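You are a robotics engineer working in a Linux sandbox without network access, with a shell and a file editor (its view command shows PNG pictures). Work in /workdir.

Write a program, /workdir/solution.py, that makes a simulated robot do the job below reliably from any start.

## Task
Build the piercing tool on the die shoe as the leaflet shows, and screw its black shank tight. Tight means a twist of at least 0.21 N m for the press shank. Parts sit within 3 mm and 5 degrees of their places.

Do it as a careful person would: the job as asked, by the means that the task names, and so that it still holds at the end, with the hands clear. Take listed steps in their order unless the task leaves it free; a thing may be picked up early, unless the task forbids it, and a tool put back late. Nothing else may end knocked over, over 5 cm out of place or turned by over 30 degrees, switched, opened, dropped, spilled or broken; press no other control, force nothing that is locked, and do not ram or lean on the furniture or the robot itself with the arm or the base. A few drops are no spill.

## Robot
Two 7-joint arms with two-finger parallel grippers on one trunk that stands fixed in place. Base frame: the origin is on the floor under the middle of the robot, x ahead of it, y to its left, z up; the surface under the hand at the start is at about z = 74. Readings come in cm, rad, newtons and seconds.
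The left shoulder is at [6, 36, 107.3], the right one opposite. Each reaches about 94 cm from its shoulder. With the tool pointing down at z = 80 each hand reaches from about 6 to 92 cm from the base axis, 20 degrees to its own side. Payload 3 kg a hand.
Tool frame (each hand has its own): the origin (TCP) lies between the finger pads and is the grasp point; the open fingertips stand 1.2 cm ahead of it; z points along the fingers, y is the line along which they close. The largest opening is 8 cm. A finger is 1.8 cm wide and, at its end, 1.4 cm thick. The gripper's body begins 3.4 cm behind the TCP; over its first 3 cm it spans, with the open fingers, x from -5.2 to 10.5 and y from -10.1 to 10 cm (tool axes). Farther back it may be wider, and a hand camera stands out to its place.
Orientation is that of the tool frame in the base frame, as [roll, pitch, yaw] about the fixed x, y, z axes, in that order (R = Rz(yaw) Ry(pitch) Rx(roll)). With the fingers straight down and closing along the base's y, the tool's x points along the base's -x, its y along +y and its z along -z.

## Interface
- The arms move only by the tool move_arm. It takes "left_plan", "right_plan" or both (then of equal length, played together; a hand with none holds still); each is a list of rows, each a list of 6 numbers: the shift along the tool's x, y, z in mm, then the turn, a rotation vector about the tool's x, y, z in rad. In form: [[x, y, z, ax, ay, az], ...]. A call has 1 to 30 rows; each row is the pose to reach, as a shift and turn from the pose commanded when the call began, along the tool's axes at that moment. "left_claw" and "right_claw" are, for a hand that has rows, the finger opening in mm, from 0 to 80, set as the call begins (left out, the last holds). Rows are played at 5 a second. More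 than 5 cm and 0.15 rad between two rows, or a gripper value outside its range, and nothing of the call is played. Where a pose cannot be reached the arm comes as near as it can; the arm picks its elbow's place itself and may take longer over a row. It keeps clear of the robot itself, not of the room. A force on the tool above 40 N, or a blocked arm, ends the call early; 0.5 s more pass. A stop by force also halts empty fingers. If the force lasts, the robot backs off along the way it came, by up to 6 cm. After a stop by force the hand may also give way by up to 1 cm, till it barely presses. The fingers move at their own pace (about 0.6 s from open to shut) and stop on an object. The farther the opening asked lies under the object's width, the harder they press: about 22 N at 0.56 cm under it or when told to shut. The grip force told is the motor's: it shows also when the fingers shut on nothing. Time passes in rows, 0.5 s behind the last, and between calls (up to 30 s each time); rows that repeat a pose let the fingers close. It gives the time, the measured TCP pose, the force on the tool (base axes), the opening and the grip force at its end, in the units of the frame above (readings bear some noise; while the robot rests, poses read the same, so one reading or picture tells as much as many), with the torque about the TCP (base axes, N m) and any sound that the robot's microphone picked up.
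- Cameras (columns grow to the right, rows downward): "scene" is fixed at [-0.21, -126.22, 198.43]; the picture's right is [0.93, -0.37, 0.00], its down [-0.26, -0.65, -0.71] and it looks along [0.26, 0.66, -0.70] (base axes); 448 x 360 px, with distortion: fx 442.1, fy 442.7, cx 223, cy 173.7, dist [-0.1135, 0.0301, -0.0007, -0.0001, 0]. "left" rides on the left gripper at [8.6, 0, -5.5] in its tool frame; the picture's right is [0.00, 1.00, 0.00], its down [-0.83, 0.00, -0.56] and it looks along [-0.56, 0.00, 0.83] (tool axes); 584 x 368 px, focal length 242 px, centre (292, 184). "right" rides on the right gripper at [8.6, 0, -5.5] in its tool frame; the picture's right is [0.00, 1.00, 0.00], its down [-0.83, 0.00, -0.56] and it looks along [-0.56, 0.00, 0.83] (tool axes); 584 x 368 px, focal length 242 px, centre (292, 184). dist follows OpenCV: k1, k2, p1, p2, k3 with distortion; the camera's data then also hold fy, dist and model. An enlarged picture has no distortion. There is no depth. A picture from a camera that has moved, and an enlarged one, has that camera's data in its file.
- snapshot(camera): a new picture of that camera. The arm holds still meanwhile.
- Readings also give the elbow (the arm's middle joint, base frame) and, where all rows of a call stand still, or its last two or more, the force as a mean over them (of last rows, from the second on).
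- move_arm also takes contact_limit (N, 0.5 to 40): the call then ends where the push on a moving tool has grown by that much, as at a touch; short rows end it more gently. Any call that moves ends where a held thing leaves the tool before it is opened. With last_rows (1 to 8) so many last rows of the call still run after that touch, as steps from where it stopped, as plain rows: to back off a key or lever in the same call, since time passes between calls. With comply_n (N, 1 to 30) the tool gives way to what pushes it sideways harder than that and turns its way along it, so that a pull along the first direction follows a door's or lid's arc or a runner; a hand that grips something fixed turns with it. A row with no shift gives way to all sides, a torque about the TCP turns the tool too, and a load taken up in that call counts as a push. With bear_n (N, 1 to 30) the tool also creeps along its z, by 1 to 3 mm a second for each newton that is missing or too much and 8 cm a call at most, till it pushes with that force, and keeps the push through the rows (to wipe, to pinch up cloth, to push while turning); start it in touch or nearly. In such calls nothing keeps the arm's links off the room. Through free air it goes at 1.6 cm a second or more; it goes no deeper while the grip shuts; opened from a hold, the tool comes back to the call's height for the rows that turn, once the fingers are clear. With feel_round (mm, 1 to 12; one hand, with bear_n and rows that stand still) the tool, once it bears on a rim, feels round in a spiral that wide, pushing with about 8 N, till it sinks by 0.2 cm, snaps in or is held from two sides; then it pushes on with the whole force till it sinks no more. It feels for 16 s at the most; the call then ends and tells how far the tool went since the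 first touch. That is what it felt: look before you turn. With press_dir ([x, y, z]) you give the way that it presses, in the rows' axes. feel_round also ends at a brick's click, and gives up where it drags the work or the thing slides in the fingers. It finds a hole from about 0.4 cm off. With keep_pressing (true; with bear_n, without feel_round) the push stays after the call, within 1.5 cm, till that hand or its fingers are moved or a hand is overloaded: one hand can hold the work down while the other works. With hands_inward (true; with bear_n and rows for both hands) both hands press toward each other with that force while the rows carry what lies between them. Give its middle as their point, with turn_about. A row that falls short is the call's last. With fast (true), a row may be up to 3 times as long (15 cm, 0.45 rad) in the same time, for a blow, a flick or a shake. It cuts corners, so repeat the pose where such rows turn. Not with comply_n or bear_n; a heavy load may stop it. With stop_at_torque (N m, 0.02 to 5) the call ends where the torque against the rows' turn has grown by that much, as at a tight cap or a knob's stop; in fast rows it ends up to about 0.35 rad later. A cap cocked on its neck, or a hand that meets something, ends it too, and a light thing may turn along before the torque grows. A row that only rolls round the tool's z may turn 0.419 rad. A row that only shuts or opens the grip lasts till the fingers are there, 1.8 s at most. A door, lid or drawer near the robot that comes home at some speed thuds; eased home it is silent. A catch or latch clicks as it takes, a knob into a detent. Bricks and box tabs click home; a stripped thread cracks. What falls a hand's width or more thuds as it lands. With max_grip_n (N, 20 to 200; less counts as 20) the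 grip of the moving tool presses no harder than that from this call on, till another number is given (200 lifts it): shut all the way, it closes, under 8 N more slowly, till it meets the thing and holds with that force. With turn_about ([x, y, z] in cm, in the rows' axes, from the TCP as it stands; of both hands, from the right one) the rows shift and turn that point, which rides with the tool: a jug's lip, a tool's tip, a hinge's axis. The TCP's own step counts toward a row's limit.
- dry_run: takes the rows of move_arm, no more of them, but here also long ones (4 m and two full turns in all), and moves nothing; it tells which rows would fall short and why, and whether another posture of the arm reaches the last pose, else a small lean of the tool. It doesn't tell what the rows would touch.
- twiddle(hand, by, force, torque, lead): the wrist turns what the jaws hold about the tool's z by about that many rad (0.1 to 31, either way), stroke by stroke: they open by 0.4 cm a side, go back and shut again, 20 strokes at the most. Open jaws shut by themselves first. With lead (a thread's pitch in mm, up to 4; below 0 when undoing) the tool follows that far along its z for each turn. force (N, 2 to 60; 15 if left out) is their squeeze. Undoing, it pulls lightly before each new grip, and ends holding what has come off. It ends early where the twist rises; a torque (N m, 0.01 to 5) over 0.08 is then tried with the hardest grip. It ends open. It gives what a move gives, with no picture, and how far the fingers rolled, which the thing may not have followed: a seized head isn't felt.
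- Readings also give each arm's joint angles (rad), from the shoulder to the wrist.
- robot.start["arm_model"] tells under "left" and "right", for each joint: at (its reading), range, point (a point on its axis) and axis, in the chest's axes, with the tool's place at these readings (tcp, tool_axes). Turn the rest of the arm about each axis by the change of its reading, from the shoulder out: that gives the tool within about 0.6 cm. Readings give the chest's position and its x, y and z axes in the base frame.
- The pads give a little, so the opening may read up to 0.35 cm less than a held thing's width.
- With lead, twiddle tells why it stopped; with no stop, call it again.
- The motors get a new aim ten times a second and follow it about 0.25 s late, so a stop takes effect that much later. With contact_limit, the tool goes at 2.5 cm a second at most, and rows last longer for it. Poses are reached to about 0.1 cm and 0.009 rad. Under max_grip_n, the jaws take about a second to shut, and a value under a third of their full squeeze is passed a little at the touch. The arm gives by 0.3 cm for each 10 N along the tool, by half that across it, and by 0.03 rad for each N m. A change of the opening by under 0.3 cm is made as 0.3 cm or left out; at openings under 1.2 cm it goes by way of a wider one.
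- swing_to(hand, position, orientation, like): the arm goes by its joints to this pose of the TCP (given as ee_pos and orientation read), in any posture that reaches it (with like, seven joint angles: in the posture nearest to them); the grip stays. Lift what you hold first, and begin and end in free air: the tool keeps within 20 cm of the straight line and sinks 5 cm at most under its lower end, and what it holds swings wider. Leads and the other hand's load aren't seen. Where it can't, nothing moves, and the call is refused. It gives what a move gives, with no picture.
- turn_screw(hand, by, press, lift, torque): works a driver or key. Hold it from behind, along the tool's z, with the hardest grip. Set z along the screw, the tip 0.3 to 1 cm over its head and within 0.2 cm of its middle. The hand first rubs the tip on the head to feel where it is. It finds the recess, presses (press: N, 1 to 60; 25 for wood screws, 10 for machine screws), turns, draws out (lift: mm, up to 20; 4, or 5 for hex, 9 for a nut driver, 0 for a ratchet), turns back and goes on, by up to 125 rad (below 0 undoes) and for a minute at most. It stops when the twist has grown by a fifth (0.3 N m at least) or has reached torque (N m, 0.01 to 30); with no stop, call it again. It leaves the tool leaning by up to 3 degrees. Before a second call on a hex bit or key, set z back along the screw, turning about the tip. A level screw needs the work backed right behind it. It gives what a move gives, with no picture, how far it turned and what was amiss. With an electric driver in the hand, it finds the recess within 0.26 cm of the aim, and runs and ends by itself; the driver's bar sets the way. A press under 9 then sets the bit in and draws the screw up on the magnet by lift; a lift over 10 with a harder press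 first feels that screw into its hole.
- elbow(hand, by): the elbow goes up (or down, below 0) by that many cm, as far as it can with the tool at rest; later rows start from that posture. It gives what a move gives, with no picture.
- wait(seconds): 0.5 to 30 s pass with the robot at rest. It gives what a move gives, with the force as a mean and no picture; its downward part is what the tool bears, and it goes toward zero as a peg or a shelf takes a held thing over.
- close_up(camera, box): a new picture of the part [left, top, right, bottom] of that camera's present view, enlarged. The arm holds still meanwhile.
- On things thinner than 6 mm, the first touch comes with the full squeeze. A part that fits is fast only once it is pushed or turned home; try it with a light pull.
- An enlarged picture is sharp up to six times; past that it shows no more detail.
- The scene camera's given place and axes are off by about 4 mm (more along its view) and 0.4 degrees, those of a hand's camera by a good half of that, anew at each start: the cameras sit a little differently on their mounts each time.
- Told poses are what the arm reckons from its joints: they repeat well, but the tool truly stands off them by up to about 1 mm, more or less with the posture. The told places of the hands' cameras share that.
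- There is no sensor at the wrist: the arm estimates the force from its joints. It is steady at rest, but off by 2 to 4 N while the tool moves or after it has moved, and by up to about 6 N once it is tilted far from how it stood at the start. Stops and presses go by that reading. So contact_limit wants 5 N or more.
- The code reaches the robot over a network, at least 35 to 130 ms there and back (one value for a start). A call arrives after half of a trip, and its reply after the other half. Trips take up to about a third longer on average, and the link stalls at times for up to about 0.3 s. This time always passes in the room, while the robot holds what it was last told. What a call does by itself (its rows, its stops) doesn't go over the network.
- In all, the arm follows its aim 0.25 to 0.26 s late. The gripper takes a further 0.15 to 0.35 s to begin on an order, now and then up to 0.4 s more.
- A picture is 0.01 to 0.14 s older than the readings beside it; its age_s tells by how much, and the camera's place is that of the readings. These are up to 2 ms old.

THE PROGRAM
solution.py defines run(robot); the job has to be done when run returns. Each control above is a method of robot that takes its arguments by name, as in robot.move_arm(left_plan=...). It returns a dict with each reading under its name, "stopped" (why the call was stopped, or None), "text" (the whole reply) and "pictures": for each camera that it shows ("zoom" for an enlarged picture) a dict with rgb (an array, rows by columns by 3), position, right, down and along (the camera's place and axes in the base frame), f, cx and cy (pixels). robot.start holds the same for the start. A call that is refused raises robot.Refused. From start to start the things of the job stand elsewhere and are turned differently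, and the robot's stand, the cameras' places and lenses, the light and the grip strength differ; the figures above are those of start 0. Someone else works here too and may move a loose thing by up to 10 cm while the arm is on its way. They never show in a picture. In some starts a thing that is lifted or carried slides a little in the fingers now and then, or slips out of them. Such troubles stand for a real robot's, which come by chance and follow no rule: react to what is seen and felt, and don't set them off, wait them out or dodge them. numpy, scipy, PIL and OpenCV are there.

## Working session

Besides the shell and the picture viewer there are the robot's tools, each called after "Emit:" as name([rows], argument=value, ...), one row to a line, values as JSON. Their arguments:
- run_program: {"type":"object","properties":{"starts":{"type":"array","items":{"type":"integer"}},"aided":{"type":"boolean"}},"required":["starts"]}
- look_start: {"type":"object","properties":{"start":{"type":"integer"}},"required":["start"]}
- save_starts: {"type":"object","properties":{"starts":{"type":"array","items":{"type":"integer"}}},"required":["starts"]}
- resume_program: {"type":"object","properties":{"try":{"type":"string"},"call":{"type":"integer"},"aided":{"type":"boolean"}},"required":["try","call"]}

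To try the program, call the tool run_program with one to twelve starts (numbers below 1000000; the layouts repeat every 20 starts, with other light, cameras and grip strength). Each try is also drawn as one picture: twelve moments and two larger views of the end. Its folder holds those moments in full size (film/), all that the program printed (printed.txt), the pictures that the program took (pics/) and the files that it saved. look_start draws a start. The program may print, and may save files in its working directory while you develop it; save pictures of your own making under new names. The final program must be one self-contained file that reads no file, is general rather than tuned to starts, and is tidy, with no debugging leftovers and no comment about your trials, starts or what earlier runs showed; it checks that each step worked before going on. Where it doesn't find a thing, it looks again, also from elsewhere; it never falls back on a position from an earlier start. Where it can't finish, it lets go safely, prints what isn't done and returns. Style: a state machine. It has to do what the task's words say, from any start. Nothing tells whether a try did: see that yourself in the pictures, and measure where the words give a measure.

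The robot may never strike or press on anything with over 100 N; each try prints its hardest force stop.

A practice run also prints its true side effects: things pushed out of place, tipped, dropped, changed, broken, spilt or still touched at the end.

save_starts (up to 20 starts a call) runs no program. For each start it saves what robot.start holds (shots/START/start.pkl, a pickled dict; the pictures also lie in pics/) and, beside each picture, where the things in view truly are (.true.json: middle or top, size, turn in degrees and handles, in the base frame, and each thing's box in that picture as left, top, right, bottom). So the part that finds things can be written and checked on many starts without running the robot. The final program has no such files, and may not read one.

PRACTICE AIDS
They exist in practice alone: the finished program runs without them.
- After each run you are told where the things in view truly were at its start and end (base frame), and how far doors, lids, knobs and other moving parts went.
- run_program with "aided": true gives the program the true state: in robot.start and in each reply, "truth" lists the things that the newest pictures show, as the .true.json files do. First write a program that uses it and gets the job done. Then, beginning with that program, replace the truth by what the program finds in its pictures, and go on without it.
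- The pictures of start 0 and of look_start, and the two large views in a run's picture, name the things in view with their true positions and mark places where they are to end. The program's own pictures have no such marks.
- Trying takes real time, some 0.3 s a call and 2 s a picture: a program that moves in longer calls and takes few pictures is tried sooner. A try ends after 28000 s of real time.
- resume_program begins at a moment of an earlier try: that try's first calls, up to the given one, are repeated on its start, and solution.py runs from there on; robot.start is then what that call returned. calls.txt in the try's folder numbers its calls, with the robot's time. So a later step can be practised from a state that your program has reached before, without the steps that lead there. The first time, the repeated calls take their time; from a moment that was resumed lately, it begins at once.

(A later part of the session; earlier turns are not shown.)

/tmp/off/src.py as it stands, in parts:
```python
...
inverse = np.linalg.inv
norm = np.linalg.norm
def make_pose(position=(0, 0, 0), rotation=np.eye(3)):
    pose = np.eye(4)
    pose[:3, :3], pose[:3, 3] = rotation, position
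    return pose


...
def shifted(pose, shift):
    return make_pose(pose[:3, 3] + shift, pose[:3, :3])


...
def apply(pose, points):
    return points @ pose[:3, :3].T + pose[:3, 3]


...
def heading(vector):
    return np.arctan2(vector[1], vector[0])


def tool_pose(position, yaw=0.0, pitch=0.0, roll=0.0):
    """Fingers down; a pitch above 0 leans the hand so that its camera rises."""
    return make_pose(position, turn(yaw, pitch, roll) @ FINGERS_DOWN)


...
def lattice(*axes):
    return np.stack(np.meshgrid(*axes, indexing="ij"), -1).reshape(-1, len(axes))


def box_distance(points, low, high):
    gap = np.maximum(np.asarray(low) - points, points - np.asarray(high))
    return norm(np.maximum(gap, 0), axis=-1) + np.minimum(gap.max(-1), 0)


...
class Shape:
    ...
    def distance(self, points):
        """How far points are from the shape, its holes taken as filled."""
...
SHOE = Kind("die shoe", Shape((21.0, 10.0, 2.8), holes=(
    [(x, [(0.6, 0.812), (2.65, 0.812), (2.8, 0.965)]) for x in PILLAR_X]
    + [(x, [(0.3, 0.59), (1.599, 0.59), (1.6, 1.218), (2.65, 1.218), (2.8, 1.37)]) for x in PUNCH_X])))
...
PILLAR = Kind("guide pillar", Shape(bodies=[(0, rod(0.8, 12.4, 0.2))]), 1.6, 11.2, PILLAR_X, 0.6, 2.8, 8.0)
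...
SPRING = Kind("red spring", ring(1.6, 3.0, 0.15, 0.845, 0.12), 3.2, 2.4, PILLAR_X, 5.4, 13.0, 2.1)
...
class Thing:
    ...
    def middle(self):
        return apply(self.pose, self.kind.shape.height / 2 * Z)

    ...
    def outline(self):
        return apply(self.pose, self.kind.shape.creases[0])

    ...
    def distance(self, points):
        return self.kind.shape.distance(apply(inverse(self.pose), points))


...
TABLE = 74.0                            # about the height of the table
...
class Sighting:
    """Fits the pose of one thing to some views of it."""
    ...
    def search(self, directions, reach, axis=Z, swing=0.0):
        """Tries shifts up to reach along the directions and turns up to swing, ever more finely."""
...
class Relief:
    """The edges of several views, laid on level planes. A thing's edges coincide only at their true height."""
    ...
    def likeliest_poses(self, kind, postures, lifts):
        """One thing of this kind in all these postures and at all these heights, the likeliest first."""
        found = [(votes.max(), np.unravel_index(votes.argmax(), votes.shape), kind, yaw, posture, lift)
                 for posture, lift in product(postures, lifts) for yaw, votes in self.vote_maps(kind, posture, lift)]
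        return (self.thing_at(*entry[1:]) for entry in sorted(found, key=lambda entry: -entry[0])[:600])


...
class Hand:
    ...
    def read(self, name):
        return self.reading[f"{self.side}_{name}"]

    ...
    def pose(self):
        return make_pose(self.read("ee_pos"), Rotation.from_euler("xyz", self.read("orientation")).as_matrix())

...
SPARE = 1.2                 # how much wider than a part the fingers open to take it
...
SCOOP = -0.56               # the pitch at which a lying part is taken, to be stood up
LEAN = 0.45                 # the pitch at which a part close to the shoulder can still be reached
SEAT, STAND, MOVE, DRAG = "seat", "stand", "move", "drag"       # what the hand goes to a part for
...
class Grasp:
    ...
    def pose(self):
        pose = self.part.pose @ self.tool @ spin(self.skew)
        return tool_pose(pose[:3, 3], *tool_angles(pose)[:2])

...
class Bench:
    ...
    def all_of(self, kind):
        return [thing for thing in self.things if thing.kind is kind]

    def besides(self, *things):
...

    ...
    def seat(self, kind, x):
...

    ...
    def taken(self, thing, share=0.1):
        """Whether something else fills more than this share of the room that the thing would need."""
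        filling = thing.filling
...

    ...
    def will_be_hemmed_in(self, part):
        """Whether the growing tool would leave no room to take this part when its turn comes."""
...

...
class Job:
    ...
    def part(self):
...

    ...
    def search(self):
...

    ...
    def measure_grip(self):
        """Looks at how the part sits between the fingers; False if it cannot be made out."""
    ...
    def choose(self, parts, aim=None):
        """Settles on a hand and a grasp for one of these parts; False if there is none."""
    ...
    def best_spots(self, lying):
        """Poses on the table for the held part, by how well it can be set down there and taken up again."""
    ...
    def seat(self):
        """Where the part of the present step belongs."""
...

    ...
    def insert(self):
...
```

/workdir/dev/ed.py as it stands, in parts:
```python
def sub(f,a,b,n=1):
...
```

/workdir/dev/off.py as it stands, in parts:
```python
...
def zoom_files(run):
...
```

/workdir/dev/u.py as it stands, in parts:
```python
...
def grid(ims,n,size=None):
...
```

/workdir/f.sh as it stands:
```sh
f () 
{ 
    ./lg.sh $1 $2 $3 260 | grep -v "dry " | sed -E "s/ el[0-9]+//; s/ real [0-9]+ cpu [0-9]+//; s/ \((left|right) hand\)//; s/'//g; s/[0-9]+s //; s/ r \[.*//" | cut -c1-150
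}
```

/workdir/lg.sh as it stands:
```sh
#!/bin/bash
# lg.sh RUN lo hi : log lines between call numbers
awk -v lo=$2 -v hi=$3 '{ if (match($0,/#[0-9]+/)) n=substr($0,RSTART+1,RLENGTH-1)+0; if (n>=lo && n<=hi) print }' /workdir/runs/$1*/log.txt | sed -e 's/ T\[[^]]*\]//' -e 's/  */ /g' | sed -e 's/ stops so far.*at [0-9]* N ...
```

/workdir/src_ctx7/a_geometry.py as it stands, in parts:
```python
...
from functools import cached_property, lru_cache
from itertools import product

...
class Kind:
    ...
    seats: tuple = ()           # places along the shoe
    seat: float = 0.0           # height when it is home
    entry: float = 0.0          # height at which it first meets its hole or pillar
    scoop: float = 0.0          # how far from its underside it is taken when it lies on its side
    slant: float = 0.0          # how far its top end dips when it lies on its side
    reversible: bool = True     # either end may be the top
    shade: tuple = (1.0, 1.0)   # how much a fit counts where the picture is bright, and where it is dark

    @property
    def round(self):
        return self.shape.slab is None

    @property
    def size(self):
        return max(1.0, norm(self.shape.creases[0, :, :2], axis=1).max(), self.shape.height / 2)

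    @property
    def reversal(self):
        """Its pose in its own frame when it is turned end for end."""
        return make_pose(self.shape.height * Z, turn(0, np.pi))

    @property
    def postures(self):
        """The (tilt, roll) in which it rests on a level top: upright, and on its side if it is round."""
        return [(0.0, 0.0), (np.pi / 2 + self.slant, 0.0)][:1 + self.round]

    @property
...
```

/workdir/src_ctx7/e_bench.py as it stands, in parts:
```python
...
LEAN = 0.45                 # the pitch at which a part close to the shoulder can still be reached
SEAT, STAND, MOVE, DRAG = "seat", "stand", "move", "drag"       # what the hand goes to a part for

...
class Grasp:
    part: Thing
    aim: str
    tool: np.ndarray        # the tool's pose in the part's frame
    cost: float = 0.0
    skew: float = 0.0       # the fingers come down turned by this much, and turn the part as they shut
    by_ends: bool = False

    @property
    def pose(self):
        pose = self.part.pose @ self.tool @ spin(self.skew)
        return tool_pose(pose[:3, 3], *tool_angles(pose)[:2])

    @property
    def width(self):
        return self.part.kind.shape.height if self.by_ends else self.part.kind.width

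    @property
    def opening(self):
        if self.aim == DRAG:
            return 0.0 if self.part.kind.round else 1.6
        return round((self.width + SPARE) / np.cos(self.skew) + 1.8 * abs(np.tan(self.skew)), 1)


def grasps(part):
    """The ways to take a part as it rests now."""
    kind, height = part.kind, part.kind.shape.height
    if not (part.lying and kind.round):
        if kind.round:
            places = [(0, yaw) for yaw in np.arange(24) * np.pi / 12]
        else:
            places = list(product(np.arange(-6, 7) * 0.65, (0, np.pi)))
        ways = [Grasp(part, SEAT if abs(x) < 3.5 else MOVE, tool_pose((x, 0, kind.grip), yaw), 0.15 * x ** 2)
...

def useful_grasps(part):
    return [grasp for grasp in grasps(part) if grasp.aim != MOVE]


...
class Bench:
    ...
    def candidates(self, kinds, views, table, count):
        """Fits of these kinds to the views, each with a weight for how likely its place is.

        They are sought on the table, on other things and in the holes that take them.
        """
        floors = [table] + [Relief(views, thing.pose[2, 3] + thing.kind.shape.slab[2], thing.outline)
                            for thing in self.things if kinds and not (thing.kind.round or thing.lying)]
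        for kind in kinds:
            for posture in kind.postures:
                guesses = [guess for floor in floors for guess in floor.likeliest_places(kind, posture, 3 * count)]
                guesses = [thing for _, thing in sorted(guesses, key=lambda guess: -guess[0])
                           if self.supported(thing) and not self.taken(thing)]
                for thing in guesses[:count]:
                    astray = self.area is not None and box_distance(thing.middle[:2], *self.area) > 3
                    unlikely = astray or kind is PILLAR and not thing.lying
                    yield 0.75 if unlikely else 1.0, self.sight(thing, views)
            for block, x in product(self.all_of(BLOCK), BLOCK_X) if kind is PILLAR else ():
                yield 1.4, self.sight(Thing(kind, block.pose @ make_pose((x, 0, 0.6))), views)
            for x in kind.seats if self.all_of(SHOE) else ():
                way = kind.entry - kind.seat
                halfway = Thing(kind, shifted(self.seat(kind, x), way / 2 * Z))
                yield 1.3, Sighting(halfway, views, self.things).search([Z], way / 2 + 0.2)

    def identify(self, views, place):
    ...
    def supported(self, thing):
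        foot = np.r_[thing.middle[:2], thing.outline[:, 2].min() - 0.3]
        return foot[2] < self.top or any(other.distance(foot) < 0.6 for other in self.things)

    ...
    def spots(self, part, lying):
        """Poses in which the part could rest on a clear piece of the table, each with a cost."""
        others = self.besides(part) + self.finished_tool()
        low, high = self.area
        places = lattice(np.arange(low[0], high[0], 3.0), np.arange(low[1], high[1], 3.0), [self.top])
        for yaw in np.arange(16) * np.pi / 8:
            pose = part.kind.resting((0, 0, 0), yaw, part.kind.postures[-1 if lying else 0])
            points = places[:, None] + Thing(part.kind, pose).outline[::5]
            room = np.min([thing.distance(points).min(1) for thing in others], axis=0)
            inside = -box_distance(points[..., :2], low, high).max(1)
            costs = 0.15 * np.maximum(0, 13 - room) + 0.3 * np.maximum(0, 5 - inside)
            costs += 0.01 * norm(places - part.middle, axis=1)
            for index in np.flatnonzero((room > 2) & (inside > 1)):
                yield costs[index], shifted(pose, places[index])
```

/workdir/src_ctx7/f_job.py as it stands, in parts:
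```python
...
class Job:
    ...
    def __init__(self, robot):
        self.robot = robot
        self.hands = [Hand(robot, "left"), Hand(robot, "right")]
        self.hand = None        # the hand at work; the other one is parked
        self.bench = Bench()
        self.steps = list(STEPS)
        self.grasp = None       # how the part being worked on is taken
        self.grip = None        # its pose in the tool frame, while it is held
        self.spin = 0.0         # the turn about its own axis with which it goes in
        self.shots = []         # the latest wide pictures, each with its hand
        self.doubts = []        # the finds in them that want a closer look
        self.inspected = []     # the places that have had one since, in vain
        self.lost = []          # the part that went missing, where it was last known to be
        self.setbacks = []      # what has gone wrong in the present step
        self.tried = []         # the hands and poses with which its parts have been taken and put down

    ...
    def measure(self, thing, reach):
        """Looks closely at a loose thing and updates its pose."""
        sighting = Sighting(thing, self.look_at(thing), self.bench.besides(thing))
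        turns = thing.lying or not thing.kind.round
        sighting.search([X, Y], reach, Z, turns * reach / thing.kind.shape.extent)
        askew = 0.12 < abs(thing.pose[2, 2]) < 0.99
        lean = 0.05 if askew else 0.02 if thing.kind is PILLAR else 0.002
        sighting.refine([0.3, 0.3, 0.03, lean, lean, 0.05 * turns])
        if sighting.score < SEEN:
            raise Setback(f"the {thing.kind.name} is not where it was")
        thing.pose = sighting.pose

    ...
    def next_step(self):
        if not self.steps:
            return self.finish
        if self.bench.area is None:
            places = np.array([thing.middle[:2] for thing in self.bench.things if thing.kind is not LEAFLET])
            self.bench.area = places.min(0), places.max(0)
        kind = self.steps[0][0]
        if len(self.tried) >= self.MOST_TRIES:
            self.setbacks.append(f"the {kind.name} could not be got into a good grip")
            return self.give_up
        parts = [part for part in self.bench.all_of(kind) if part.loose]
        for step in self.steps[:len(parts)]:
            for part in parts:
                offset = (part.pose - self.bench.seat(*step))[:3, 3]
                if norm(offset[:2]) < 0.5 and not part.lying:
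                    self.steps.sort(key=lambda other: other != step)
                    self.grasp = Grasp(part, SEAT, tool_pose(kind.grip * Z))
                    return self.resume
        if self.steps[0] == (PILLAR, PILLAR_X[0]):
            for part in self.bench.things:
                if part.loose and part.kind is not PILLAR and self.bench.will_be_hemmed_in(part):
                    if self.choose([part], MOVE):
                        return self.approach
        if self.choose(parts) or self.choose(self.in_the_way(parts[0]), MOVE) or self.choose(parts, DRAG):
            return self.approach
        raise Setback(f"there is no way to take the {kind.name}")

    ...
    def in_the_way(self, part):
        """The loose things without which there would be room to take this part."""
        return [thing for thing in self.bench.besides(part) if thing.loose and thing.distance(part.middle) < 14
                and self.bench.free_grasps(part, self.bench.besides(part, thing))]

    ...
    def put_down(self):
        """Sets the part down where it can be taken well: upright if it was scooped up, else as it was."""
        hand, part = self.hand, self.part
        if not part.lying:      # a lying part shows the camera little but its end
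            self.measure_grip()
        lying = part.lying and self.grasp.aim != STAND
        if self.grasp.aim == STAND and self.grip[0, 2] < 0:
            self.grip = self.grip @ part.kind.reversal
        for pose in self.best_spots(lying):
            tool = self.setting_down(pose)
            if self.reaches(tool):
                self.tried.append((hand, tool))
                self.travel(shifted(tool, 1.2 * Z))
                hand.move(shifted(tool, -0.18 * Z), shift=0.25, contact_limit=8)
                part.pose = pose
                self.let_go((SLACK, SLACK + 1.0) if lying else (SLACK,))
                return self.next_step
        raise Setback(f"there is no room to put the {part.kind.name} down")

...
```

View /workdir/pics/m.png

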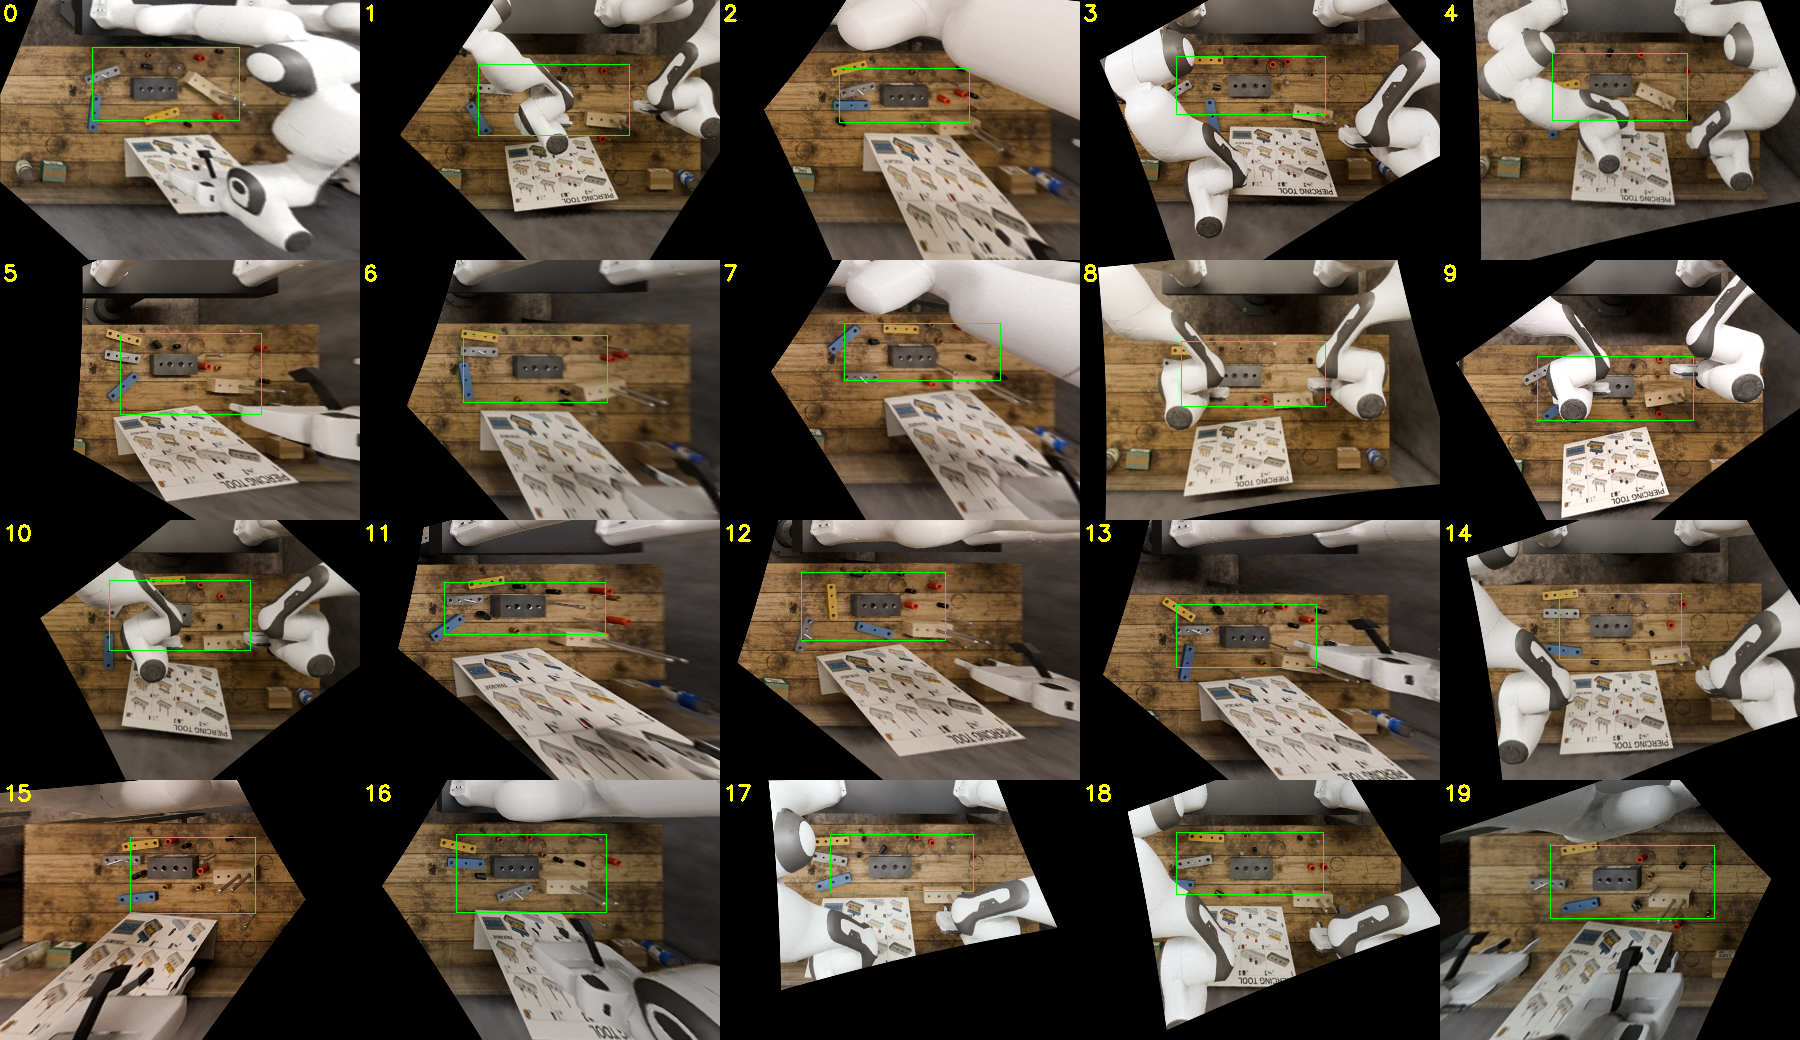

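```bash
cd /workdir && . ./f.sh; f 040_start82 470 660 | grep -vE "^ *#" | cut -c1-170; grep -A3 -iE "punch" runs/040_start82/printed.txt | head
```

```text
STATE carry piercing punch seat #470
 DROP piercing punch [43.98 10.45 95.01]
SETBACK the piercing punch was dropped
STATE recover piercing punch seat #474
STATE find_parts #482
 STOCK gone new doubts punch[31.5,-12.2,77.1] punch[58.9,28.2,80.5] punch[59.1,24.2,80.5] punchL[41.5,-13.9,74.7]
STATE inspect #482
 IDENT [ 31.5 -12.2 77.1]
STATE inspect #490
 IDENT [44. 10.5 91.9] piercing punch [44.8 12.5 76.3] axis [ 0.13 -0.77 0.62]
STATE inspect #498
STATE next_step #498
STATE approach piercing punch seat #499
 SEE measure piercing punch sc 0.85 n [168] at [58.26 4.96 73.94] d [ 0.01 -0.01 0. ]
STATE take piercing punch seat #502
 SEE measure piercing punch sc 0.87 n [172] at [58.29 4.97 73.95] d [0.03 0.01 0.01]
STATE carry piercing punch seat #508
STATE line_up piercing punch seat #510
 GRIP [-0.1 -0.03 6.28] was [-0.06 -0. 6.24] turn [ 0.61 -0.35 -0. ]
STATE insert piercing punch seat #513
STATE check piercing punch seat #516
 SEE height_over_seat piercing punch sc 0.71 n [101] at [47.03 2.76 78.58] d [ 0.02 -0.04 0.1 ]
STATE next_step piercing punch seat #517
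STATE approach piercing punch drag #518
 SEE measure piercing punch sc 0.82 n [174] at [44.33 14.99 74.28] d [-0.04 0.07 -0.01]
STATE drag piercing punch drag #521
STATE next_step piercing punch drag #525
STATE approach piercing punch move #527
 SEE measure piercing punch sc 0.11 n [175] at [45.16 22.04 74.42] d [0.74 1.08 0. ]
SETBACK the piercing punch is not where it was
STATE recover piercing punch move #530
STATE find_parts #538
 STOCK gone new doubts punch[59.2,29.2,80.6] punch[32.5,7.0,77.2] punch[59.4,25.2,80.6] punch[49.5,12.9,77.2]
STATE inspect #538
 IDENT [59.2 29.2 80.6]
STATE inspect #546
 IDENT [44.8 18.5 76.3]
STATE inspect #554
 IDENT [32.5 7. 77.2]
STATE inspect #562
 IDENT [59.4 25.2 80.6]
STATE inspect #570
 IDENT [49.5 12.9 77.2] piercing punch [44.8 12.5 76.4] axis [ 0.13 -0.78 0.61]
STATE inspect #578
STATE next_step #578
STATE approach piercing punch drag #580
 SEE measure piercing punch sc 0.68 n [176] at [44.39 14.95 74.43] d [ 0.04 -0.04 -0. ]
STATE drag piercing punch drag #583
STATE next_step piercing punch drag #587
STATE approach piercing punch move #588
 SEE measure piercing punch sc 0.03 n [175] at [39.83 17.33 74.43] d [ 0.63 -0.63 0. ]
SETBACK the piercing punch is not where it was
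STATE recover piercing punch move #591
STATE find_parts #599
 STOCK gone new doubts punch[58.4,24.7,80.6] punch[58.3,28.7,80.6] punchL[56.0,5.2,74.8] punch[30.9,-11.8,77.2]
STATE inspect #599
 IDENT [58.4 24.7 80.6]
STATE inspect #607
 IDENT [39.6 15.5 76.4] piercing punch [44.8 12.5 76.4] axis [ 0.12 -0.78 0.62]
STATE inspect #615
STATE next_step #615
STATE approach piercing punch drag #618
 SEE measure piercing punch sc 0.83 n [175] at [44.34 15.02 74.29] d [-0. 0.05 -0.01]
STATE drag piercing punch drag #622
STATE next_step piercing punch drag #626
STATE approach piercing punch move #628
 SEE measure piercing punch sc 0.10 n [177] at [45.19 22.01 74.42] d [0.76 1.02 0. ]
SETBACK the piercing punch is not where it was
STATE recover piercing punch move #631
STATE find_parts #639
 STOCK gone new doubts punch[31.6,-11.3,77.2] punchL[44.2,42.7,74.8] punch[59.2,29.3,80.6] punch[59.4,25.3,80.6]
STATE inspect #639
 IDENT [ 31.6 -11.3 77.2]
STATE inspect #647
 IDENT [44.8 18.5 76.3]
STATE inspect #655
```

```bash
cd /workdir && . ./f.sh; f 040_start83 770 1000 | grep -vE "^ *#|STATE inspect" | cut -c1-170; echo; f 040_start85 575 700 | grep -vE "^ *#|STATE inspect" | cut -c1-170
```

```text
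STATE carry piercing punch seat #773
 DROP piercing punch [42.09 -2.17 92.11]
SETBACK the piercing punch was dropped
STATE recover piercing punch seat #777
STATE find_parts #785
 STOCK gone punchL[31.7,13.0,74.7] new doubts punch[53.7,28.3,80.6] punchL[32.1,12.8,74.7] punch[53.0,24.3,80.6] punch[27.0,-18.4,77.2]
 IDENT [53.7 28.3 80.6]
 IDENT [42.1 -2.2 88.9]
 IDENT [32.1 12.8 74.7] piercing punch [31.8 12.9 74.7] axis [-0.14 -0.99 0.08]
 IDENT [53. 24.3 80.6]
 IDENT [ 27. -18.4 77.2]
 IDENT [43.4 30.6 77.2]
 IDENT [36.1 17.6 77.2]
 IDENT [ 40.9 -24.7 77.2]
STATE search #853
STATE find_parts #880
 STOCK gone new doubts punch[42.1,-2.2,82.0] punch[56.2,32.2,80.6] punch[54.5,32.2,80.6] punchL[64.8,50.0,74.7]
 IDENT [42.1 -2.2 82. ] piercing punch [41.8 -2.1 81.9] axis [ 0.09 -0.05 0.99]
STATE next_step #888
STATE approach piercing punch move #889
 SEE measure piercing punch sc 0.70 n [175] at [32.22 16.06 74.5 ] d [ 0.02 0.07 -0.01]
STATE take piercing punch move #892
 SEE measure piercing punch sc 0.83 n [176] at [32.2 16.03 74.51] d [-0.02 -0.03 0.01]
STATE put_down piercing punch move #898
STATE next_step piercing punch move #904
STATE approach piercing punch stand #905
 SEE measure piercing punch sc 0.63 n [176] at [ 36.04 -29.85 74.5 ] d [ 0.07 0.02 -0.01]
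STATE take piercing punch stand #908
 SEE measure piercing punch sc 0.72 n [162] at [ 36.05 -29.89 74.48] d [ 0.01 -0.03 -0.02]
STATE put_down piercing punch stand #914
STATE next_step piercing punch stand #919
STATE approach piercing punch seat #921
 SEE measure piercing punch sc 0.84 n [168] at [ 34.14 -26.61 74.01] d [0.14 0.13 0. ]
STATE take piercing punch seat #925
 SEE measure piercing punch sc 0.85 n [172] at [ 34.15 -26.64 74.01] d [ 0.01 -0.03 0.01]
STATE carry piercing punch seat #931
STATE line_up piercing punch seat #933
 GRIP [-0.08 -0.03 6.36] was [-0.02 0. 6.36] turn [ 0.86 -0.2 -0. ]
STATE insert piercing punch seat #936
STATE back_off piercing punch seat #937
STATE put_down piercing punch seat #938
 GRIP [0.37 0.01 6.25] was [-0.08 -0.03 6.36] turn [-0.58 7.38 0.02]
STATE next_step piercing punch seat #944
STATE approach piercing punch seat #945
 SEE measure piercing punch sc 0.86 n [168] at [40.23 15.19 74.01] d [ 0.06 -0.04 0. ]
STATE take piercing punch seat #948
 SEE measure piercing punch sc 0.87 n [172] at [40.23 15.18 74.01] d [ 0. -0.01 0. ]
STATE carry piercing punch seat #954
STATE line_up piercing punch seat #956
 GRIP [-0.07 -0.06 6.33] was [ 0.01 -0. 6.31] turn [ 1.24 -0.43 -0. ]
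STATE insert piercing punch seat #959
STATE back_off piercing punch seat #960
STATE line_up piercing punch seat #961
 GRIP [ 0.29 -0.06 6.26] was [-0.07 -0.06 6.33] turn [ 0.22 5.47 -0.01]
STATE insert piercing punch seat #964
STATE back_off piercing punch seat #965
STATE line_up piercing punch seat #966
 GRIP [ 0.64 -0.13 6.19] was [ 0.29 -0.06 6.26] turn [ 1.1 6.33 -0.09]
STATE carry piercing punch seat #967
STATE line_up piercing punch seat #969
 GRIP [ 0.63 -0.13 6.19] was [ 0.64 -0.13 6.19] turn [ 0.06 -0.1 -0.01]
STATE insert piercing punch seat #972
STATE back_off piercing punch seat #973
STATE line_up piercing punch seat #974

 SEE measure piercing punch sc 0.86 n [172] at [47.69 13.06 73.96] d [ 0.01 0. -0.01]
STATE carry piercing punch seat #580
 DROP piercing punch [52. -7.76 96.36]
SETBACK the piercing punch was dropped
STATE recover piercing punch seat #584
STATE find_parts #592
 STOCK gone new doubts punch[60.1,21.1,80.5] punch[60.3,25.2,80.5] punch[51.1,-40.8,77.1] punch[53.6,-36.3,77.1]
 IDENT [60.1 21.1 80.5]
 IDENT [52. -7.8 93.2]
 IDENT [60.3 25.2 80.5]
 IDENT [ 51.1 -40.8 77.1]
 IDENT [ 53.6 -36.3 77.1]
 IDENT [ 51. -34.5 74.7]
 IDENT [ 50.9 -25.4 77.1]
STATE search #653
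STATE find_parts #680
 STOCK gone new doubts punch[61.1,25.9,80.5] punch[31.4,-33.3,77.1] punchL[60.8,36.2,74.7] punchL[88.0,46.4,74.7]
 IDENT [61.1 25.9 80.5]
 IDENT [52. -7.8 93.2]
```

```bash
cd /workdir && . ./f.sh; f 040_start82 518 530; f 040_start82 580 590; cat fs.py zs.py; python3 - <<'E'
import sys; sys.path.insert(0,'/workdir/dev')
from off import *
z=zoom_files('040_start82'); z5=zoom_files('040_start85')
print([n for n in z if 490<n<530],[n for n in z5 if 584<n<612])
ims=[cv2.imread(z[n]) for n in (494,496,498,521)]+[cv2.imread(z5[n]) for n in z5 if n in (588,590,592,604,606,608)][::-1]
cv2.imwrite('/workdir/pics/m.png',grid(ims,3,(584,368)))
E
```

```text
STATE approach piercing punch drag #518
 #519 r {right_claw: 0.0} p[46.97 2.78 91.45] a[1.31 0.5 0.56] F[ 0.9 0.7 -1.4] o0.0 g28.7
 #520 r p[44.22 12.4 88.97] a[ 2.52 0.2 -0.16] F[ 0.7 1.2 -1.5] o0.0 g28.7
 SEE measure piercing punch sc 0.82 n [174] at [44.33 14.99 74.28] d [-0.04 0.07 -0.01]
STATE drag piercing punch drag #521
 #522 r p[44.13 12.4 80.96] a[ 2.53 -0.9 -0.36] F[ 1.7 0.6 -0.1] o0.0 g28.9
 #523 r p[44.14 12.34 79.57] a[ 2.53 -0.9 -0.36] F[1.7 1.8 1.4] o0.0 g28.5
 #524 r p[44.12 18.38 79.57] a[ 2.53 -0.9 -0.16] F[ 0.5 0.2 -0.9] o0.0 g28.6
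 #525 r p[44.15 18.33 91.43] a[ 2.53 -0.9 -0.36] F[ 2. 0.9 -2.1] o0.0 g28.8
STATE next_step piercing punch drag #525
 #526 r p[ 37.84 -61.9 109.35] a[-0. -0.2 0.16] F[ 0.9 1.5 -1.8] o0.0 g28.9
STATE approach piercing punch move #527
 #528 l {left_claw: 30.0} p[ 37.99 62.02 109.3 ] a[0. 0.4 0.36] F[-0.7 -1.6 0. ] o2.98 g0.0
 #529 l p[45.16 16.24 89.22] a[-1.41 -0.3 0.36] F[ 0.7 -1.2 -0.8] o2.98 g0.1
 SEE measure piercing punch sc 0.11 n [175] at [45.16 22.04 74.42] d [0.74 1.08 0. ]
SETBACK the piercing punch is not where it was
STATE recover piercing punch move #530
STATE approach piercing punch drag #580
 #581 l {left_claw: 0.0} p[ 48.05 21.93 100.43] a[ 0. 30. 0.36] F[ 0.4 -4.3 0.3] o0.0 g12.8
 #582 l p[44.15 12.44 89.12] a[-0.62 0. -0.36] F[-0.1 -1.2 1.1] o0.0 g12.6
 SEE measure piercing punch sc 0.68 n [176] at [44.39 14.95 74.43] d [ 0.04 -0.04 -0. ]
STATE drag piercing punch drag #583
 #584 l p[44.17 12.47 81.24] a[-0.63 -1. -0.04] F[-1.1 -1.3 2.2] o0.0 g12.8
 #585 l p[44.19 12.49 79.74] a[-0.63 -1. -0.16] F[ 1. -0.2 1.5] o0.0 g12.9
 #586 l p[39.03 15.51 79.75] a[-0.63 -1.2 -0.16] F[ 0.8 -3.6 0.9] o0.0 g12.9
 #587 l p[38.9 15.5 91.55] a[-0.63 -1. -0.16] F[ 0.4 -2.4 0.3] o0.0 g13.0
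STATE next_step piercing punch drag #587
STATE approach piercing punch move #588
 #589 l {left_claw: 30.0} p[38.91 15.5 91.54] a[-0.63 -1. -0.16] F[ 0.3 -2.4 0.1] o2.99 g0.0
 #590 l p[39.94 13.38 89.07] a[-1.42 0.2 0.56] F[-0.6 -1.8 -1.7] o2.99 g0.0
 SEE measure piercing punch sc 0.03 n [175] at [39.83 17.33 74.43] d [ 0.63 -0.63 0. ]
SETBACK the piercing punch is not where it was
# fs.py RUN n n ... : montage of fit overlays at/after those calls
import sys,glob,cv2,numpy as np,os
ims=[]
for a in sys.argv[1:]:
    if '_' in a: fs=sorted(glob.glob(f'/workdir/runs/{a}/fit_*_0.jpg')); continue
    f=[f for f in fs if int(os.path.basename(f)[4:8])>=int(a)][0]; ims.append(cv2.resize(cv2.imread(f),(438,276),interpolation=cv2.INTER_AREA))
while len(ims)%3: ims.append(ims[0]*0)
cv2.imwrite('/workdir/pics/m.png',np.vstack([np.hstack(ims[i:i+3]) for i in range(0,len(ims),3)]))
# zs.py RUN n n n ... : montage of the zoom pictures of those calls
import sys; sys.path.insert(0,'/workdir/dev')
from off import *
args=sys.argv[1:]; ims=[]; run=None
for a in args:
    if '_' in a: run=a; z=zoom_files(run); continue
    n=int(a); n=min(k for k in z if k>=n); im=cv2.resize(cv2.imread(z[n]),(438,276),interpolation=cv2.INTER_AREA); cv2.putText(im,f'{run[-2:]}:{n}',(3,18),0,.6,(255,255,0),2); ims.append(im)
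while len(ims)%3: ims.append(ims[0]*0)
cv2.imwrite('/workdir/pics/m.png',np.vstack([np.hstack(ims[i:i+3]) for i in range(0,len(ims),3)]))
[521, 517, 511, 504, 502, 498, 496, 494] [610, 606, 602, 600, 598, 592, 590, 588]
```

View /workdir/pics/m.png

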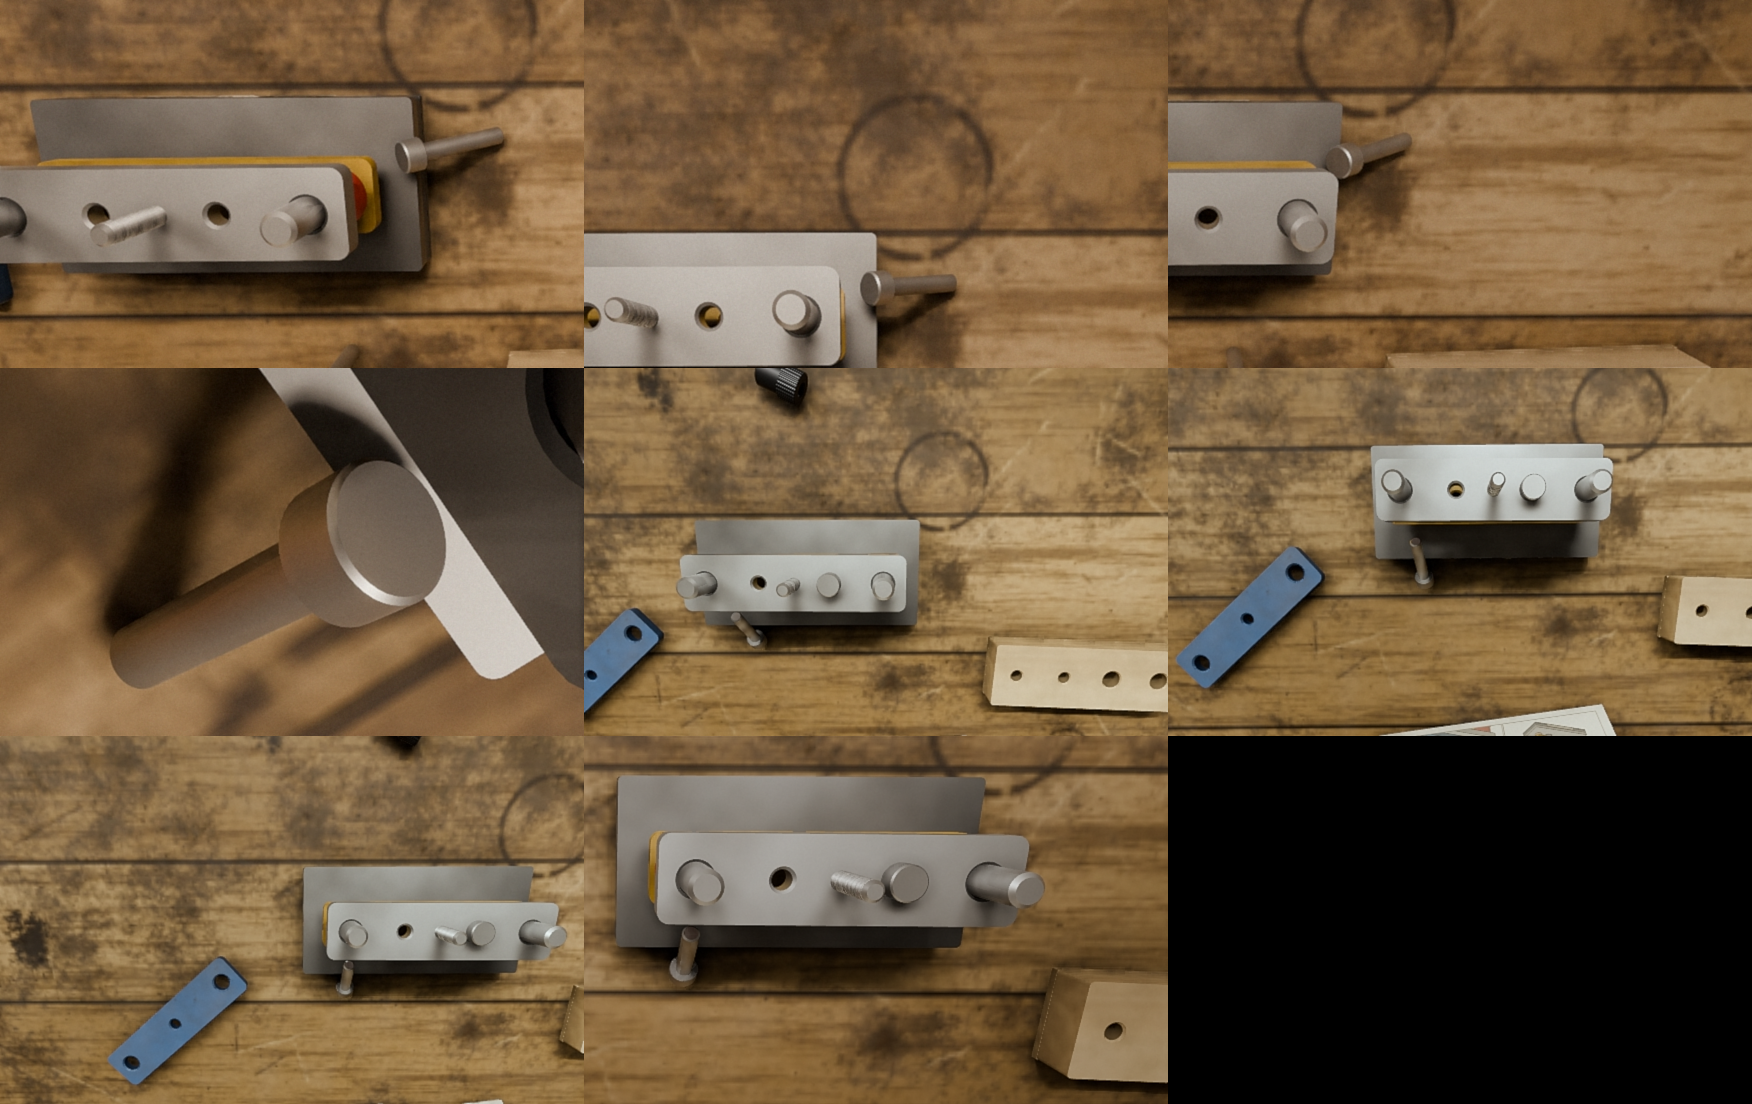

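```bash
cd /workdir && cat dev/ed.py; cat t7.py; cat > /tmp/e1.py <<'E'
import sys; sys.path.insert(0,'/workdir/dev')
from ed import *
sub(A, '''    @property
    def loose(self):''', '''    @property
    def askew(self):
        return 0.12 < abs(self.pose[2, 2]) < 0.99

    @property
    def foot(self):
        """A point just below it."""
        return np.r_[self.middle[:2], self.outline[:, 2].min() - 0.3]

    @property
    def loose(self):''')
sub(E, '''    by_ends: bool = False
''', '''    span: float = 0.0       # between the fingers, where that is not the kind's usual width
''')
sub(E, "return self.part.kind.shape.height if self.by_ends else self.part.kind.width", "return self.span or self.part.kind.width")
s = open(E).read()
i, j = s.index('def grasps(part):'), s.index('def useful_grasps')
s = s[:i] + '''def top_grasps(part):
    kind = part.kind
    if kind.round:
        places = [(0, yaw) for yaw in np.arange(24) * np.pi / 12]
    else:
        places = list(product(np.arange(-6, 7) * 0.65, (0, np.pi)))
    ways = [Grasp(part, SEAT if abs(x) < 3.5 else MOVE, tool_pose((x, 0, kind.grip), yaw), 0.15 * x ** 2)
            for x, yaw in places]
    ways += [Grasp(part, MOVE, tool_pose((x, 0, max(kind.grip, 1.6)), yaw, LEAN), 1 + 0.15 * x ** 2)
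             for x, yaw in places[::3]]
    for grasp in ways:      # the fingers close along a level line, however the part leans
        grasp.cost += 4 * abs((part.pose @ grasp.tool)[2, 1])
    return ways


def side_grasps(part):
    """For a round part that lies; the fingers keep a little farther off another thing than off the table."""
    kind, height = part.kind, part.kind.shape.height
    over_axis = 1.45 - kind.width / 2 + 0.25 * (part.foot[2] > TABLE + 0.3)

    def from_above(along, yaw, pitch=0.0):
        point = apply(part.pose, along * Z) + (over_axis + 0.25 * bool(pitch)) * Z
        return inverse(part.pose) @ tool_pose(point, yaw, pitch)

    ways = []
    for up in (1, -1) if kind.reversible else (1,):
        along, yaw = kind.scoop if up > 0 else height - kind.scoop, heading(-up * part.pose[:3, 2])
        if abs(part.pose[2, 2]) < 0.25:
            ways.append(Grasp(part, STAND, from_above(along, yaw, SCOOP)))
        for side in (0, np.pi):
            ways += [Grasp(part, MOVE, from_above(along, yaw + side), 2.0 + 3 * abs(skew), skew=skew)
                     for skew in (0, -0.3, 0.3, -0.6, 0.6)[:1 if kind is SPRING else None]]
            if height + SPARE < 8:
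                ways.append(Grasp(part, MOVE, from_above(height / 2, yaw + side + np.pi / 2), 2.8, span=height))
    return ways


def cross_grasps(part):
    """For a round part that leans: anywhere along it, the hand leaning away from what it rests against."""
    shape, axis = part.kind.shape, part.pose[:3, 2] * np.sign(part.pose[2, 2])
    rise, ways = np.arcsin(axis[2]), []
    for along in np.arange(0.8, shape.height, 1.0):
        span = 2 * max(radius for _, radius, low, high in shape.barrels if low - 1.1 < along < high + 1.1)
        for (side, way), short in product(((0, -1), (np.pi, 1)), (0, 0.3, 0.6)):
            if 0 < rise - short < 0.95:
                tool = tool_pose(apply(part.pose, along * Z), heading(axis) + side, way * (rise - short))
                cost = 1.5 + short + 0.2 * abs(along - shape.height / 2)
                ways.append(Grasp(part, MOVE, inverse(part.pose) @ tool @ make_pose(-0.4 * Z), cost, span=span))
    return ways


def grasps(part):
    """The ways to take a part as it rests now."""
    if not part.kind.round:
        return top_grasps(part)
    return (side_grasps if part.lying else top_grasps)(part) + (cross_grasps(part) if part.askew else [])


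''' + s[j:]
open(E, 'w').write(s)
sub(E, '''        foot = np.r_[thing.middle[:2], thing.outline[:, 2].min() - 0.3]
        return foot[2] < self.top or any(other.distance(foot) < 0.6 for other in self.things)''',
'''        foot = thing.foot
        return foot[2] < self.top or any(other.distance(foot) < 0.6 for other in self.things)''')
sub(E, '''            for x in kind.seats if self.all_of(SHOE) else ():
                way = kind.entry - kind.seat
                halfway = Thing(kind, shifted(self.seat(kind, x), way / 2 * Z))
                yield 1.3, Sighting(halfway, views, self.things).search([Z], way / 2 + 0.2)
''', '''            yield from product([1.3], self.in_seats(kind, views))

    def in_seats(self, kind, views):
        """Fits of this kind on its way into each of its seats."""
        way = kind.entry - kind.seat
        halfway = [Thing(kind, shifted(self.seat(kind, x), way / 2 * Z)) for x in kind.seats if self.all_of(SHOE)]
        return [Sighting(thing, views, self.things).search([Z], way / 2 + 0.2) for thing in halfway]

    def leaning_on(self, support, kind, views):
        """The likeliest things of this kind that lean from the table on the support."""
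        relief = Relief(views, self.top, support.outline)
        return islice((thing for thing in relief.likeliest_poses(kind, kind.leanings, [0]) if not self.taken(thing, 0.25)
                       and support.distance(apply(thing.pose, kind.shape.surface)).min() < 0.5), 4)
''')
sub(A, 'from itertools import product', 'from itertools import islice, product')
sub(E, '''        low, high = self.area
        places = lattice(np.arange(low[0], high[0], 3.0), np.arange(low[1], high[1], 3.0), [self.top])
''', '''        low, high = self.area + np.array([(0, -ASIDE), (0, ASIDE)])
        places = lattice(np.arange(low[0], high[0], 3.0), np.arange(low[1], high[1], 3.0), [self.top])
''')
sub(E, '''            inside = -box_distance(points[..., :2], low, high).max(1)
            costs = 0.15 * np.maximum(0, 13 - room) + 0.3 * np.maximum(0, 5 - inside)
            costs += 0.01 * norm(places - part.middle, axis=1)
            for index in np.flatnonzero((room > 2) & (inside > 1)):
''', '''            inside = -box_distance(points[..., :2], *self.area).max(1)
            costs = 0.15 * np.maximum(0, 13 - room) + 0.3 * np.clip(5 - inside, 0, 8)
            costs += 0.01 * norm(places - part.middle, axis=1)
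            for index in np.flatnonzero((room > 2) & (box_distance(points[..., :2], low, high).max(1) < -1)):
''')
sub(E, '''SEAT, STAND,''', '''ASIDE = 14.0                # how far along the bench, beyond the outermost parts, one may be put down
SEAT, STAND,''')
sub(F, '''        askew = 0.12 < abs(thing.pose[2, 2]) < 0.99
        lean = 0.05 if askew else''', '''        lean = 0.05 if thing.askew else''')
sub(F, '''                offset = (part.pose - self.bench.seat(*step))[:3, 3]
                if norm(offset[:2]) < 0.5 and not part.lying:''', '''                if norm((part.middle - self.bench.seat(*step)[:3, 3])[:2]) < 0.6 and not part.lying:''')
sub(F, '''                if part.loose and part.kind is not PILLAR and self.bench.will_be_hemmed_in(part):
                    if self.choose([part], MOVE):
                        return self.approach''', '''                if part.loose and part.kind is not PILLAR and part not in self.cleared:
                    if self.bench.will_be_hemmed_in(part) and self.choose([part], MOVE):
                        self.cleared.append(part)
                        return self.approach''')
sub(F, '''        self.setbacks = []      # what''', '''        self.cleared = []       # the parts that have been moved away from the shoe beforehand
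        self.setbacks = []      # what''')
sub(F, '''        return [thing for thing in self.bench.besides(part) if thing.loose and thing.distance(part.middle) < 14
''', '''        return [thing for thing in self.bench.besides(part) if thing.loose and 0.3 < thing.distance(part.foot) < 14
''')
sub(F, '''        if not part.lying:      # a lying part shows the camera little but its end
            self.measure_grip()
        lying = part.lying and self.grasp.aim != STAND
''', '''        across = abs(self.grip[2, 2]) < 0.7
        if not across:      # a part held across shows the camera little but its end
            self.measure_grip()
        lying = across and self.grasp.aim != STAND
''')
sub(F, '''        for pose in self.best_spots(lying):
''', '''        for pose in self.best_spots(lying) + [part.pose] * (self.grasp.aim == MOVE):
''')
E
python3 /tmp/e1.py
```

```text
def sub(f,a,b,n=1):
    f='/workdir/'+f
    s=open(f).read(); assert s.count(a)>=1,(f,a); open(f,'w').write(s.replace(a,b) if n==0 else s.replace(a,b,n))
def between(f,a,b,new):
    f='/workdir/'+f
    s=open(f).read(); i=s.index(a); j=s.index(b,i+1); open(f,'w').write(s[:i]+new+s[j:])
A,B,C,D,E,F=['src/'+n for n in ('a_geometry.py','b_vision.py','c_finder.py','d_hand.py','e_bench.py','f_job.py')]
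import sys,re,time; sys.path.insert(0,'/workdir/dev')
from off import *
cases=[('035_start37',465,473,(39.5,-20.8,76)),('035_start37',457,465,(39.5,-18,76)),('035_start41',90,98,(46.6,7.9,78)),('035_start42',694,702,(57.1,7.9,75.6)),('035_start37',68,76,(35,-8.4,76)),('035_start42',547,555,(27,11,75.6)),('035_start43',176,184,(37.5,-3.6,76)),('035_start43',755,763,(48,3,76))]
ims=[]
for run,call,hi,place in cases:
    b,vs=stock_case(run,call,hi); n=len(b.things); t0=time.time()
    b.identify(vs,np.array(place)); dt=time.time()-t0
    new=b.things[n:]
    print(run,call,len(vs),[round(v.scale(np.array(place))) for v in vs],f'{dt:.0f}s',[(nm(t),round(Sighting(t,vs,b.things[:n]).belief,2)) for t in new])
    ims.append(cv2.resize(draw(vs[-1],new,b.things[:n]),(438,276),interpolation=cv2.INTER_AREA))
while len(ims)%3: ims.append(ims[0]*0)
cv2.imwrite('/workdir/pics/m.png',np.vstack([np.hstack(ims[i:i+3]) for i in range(0,len(ims),3)]))
```

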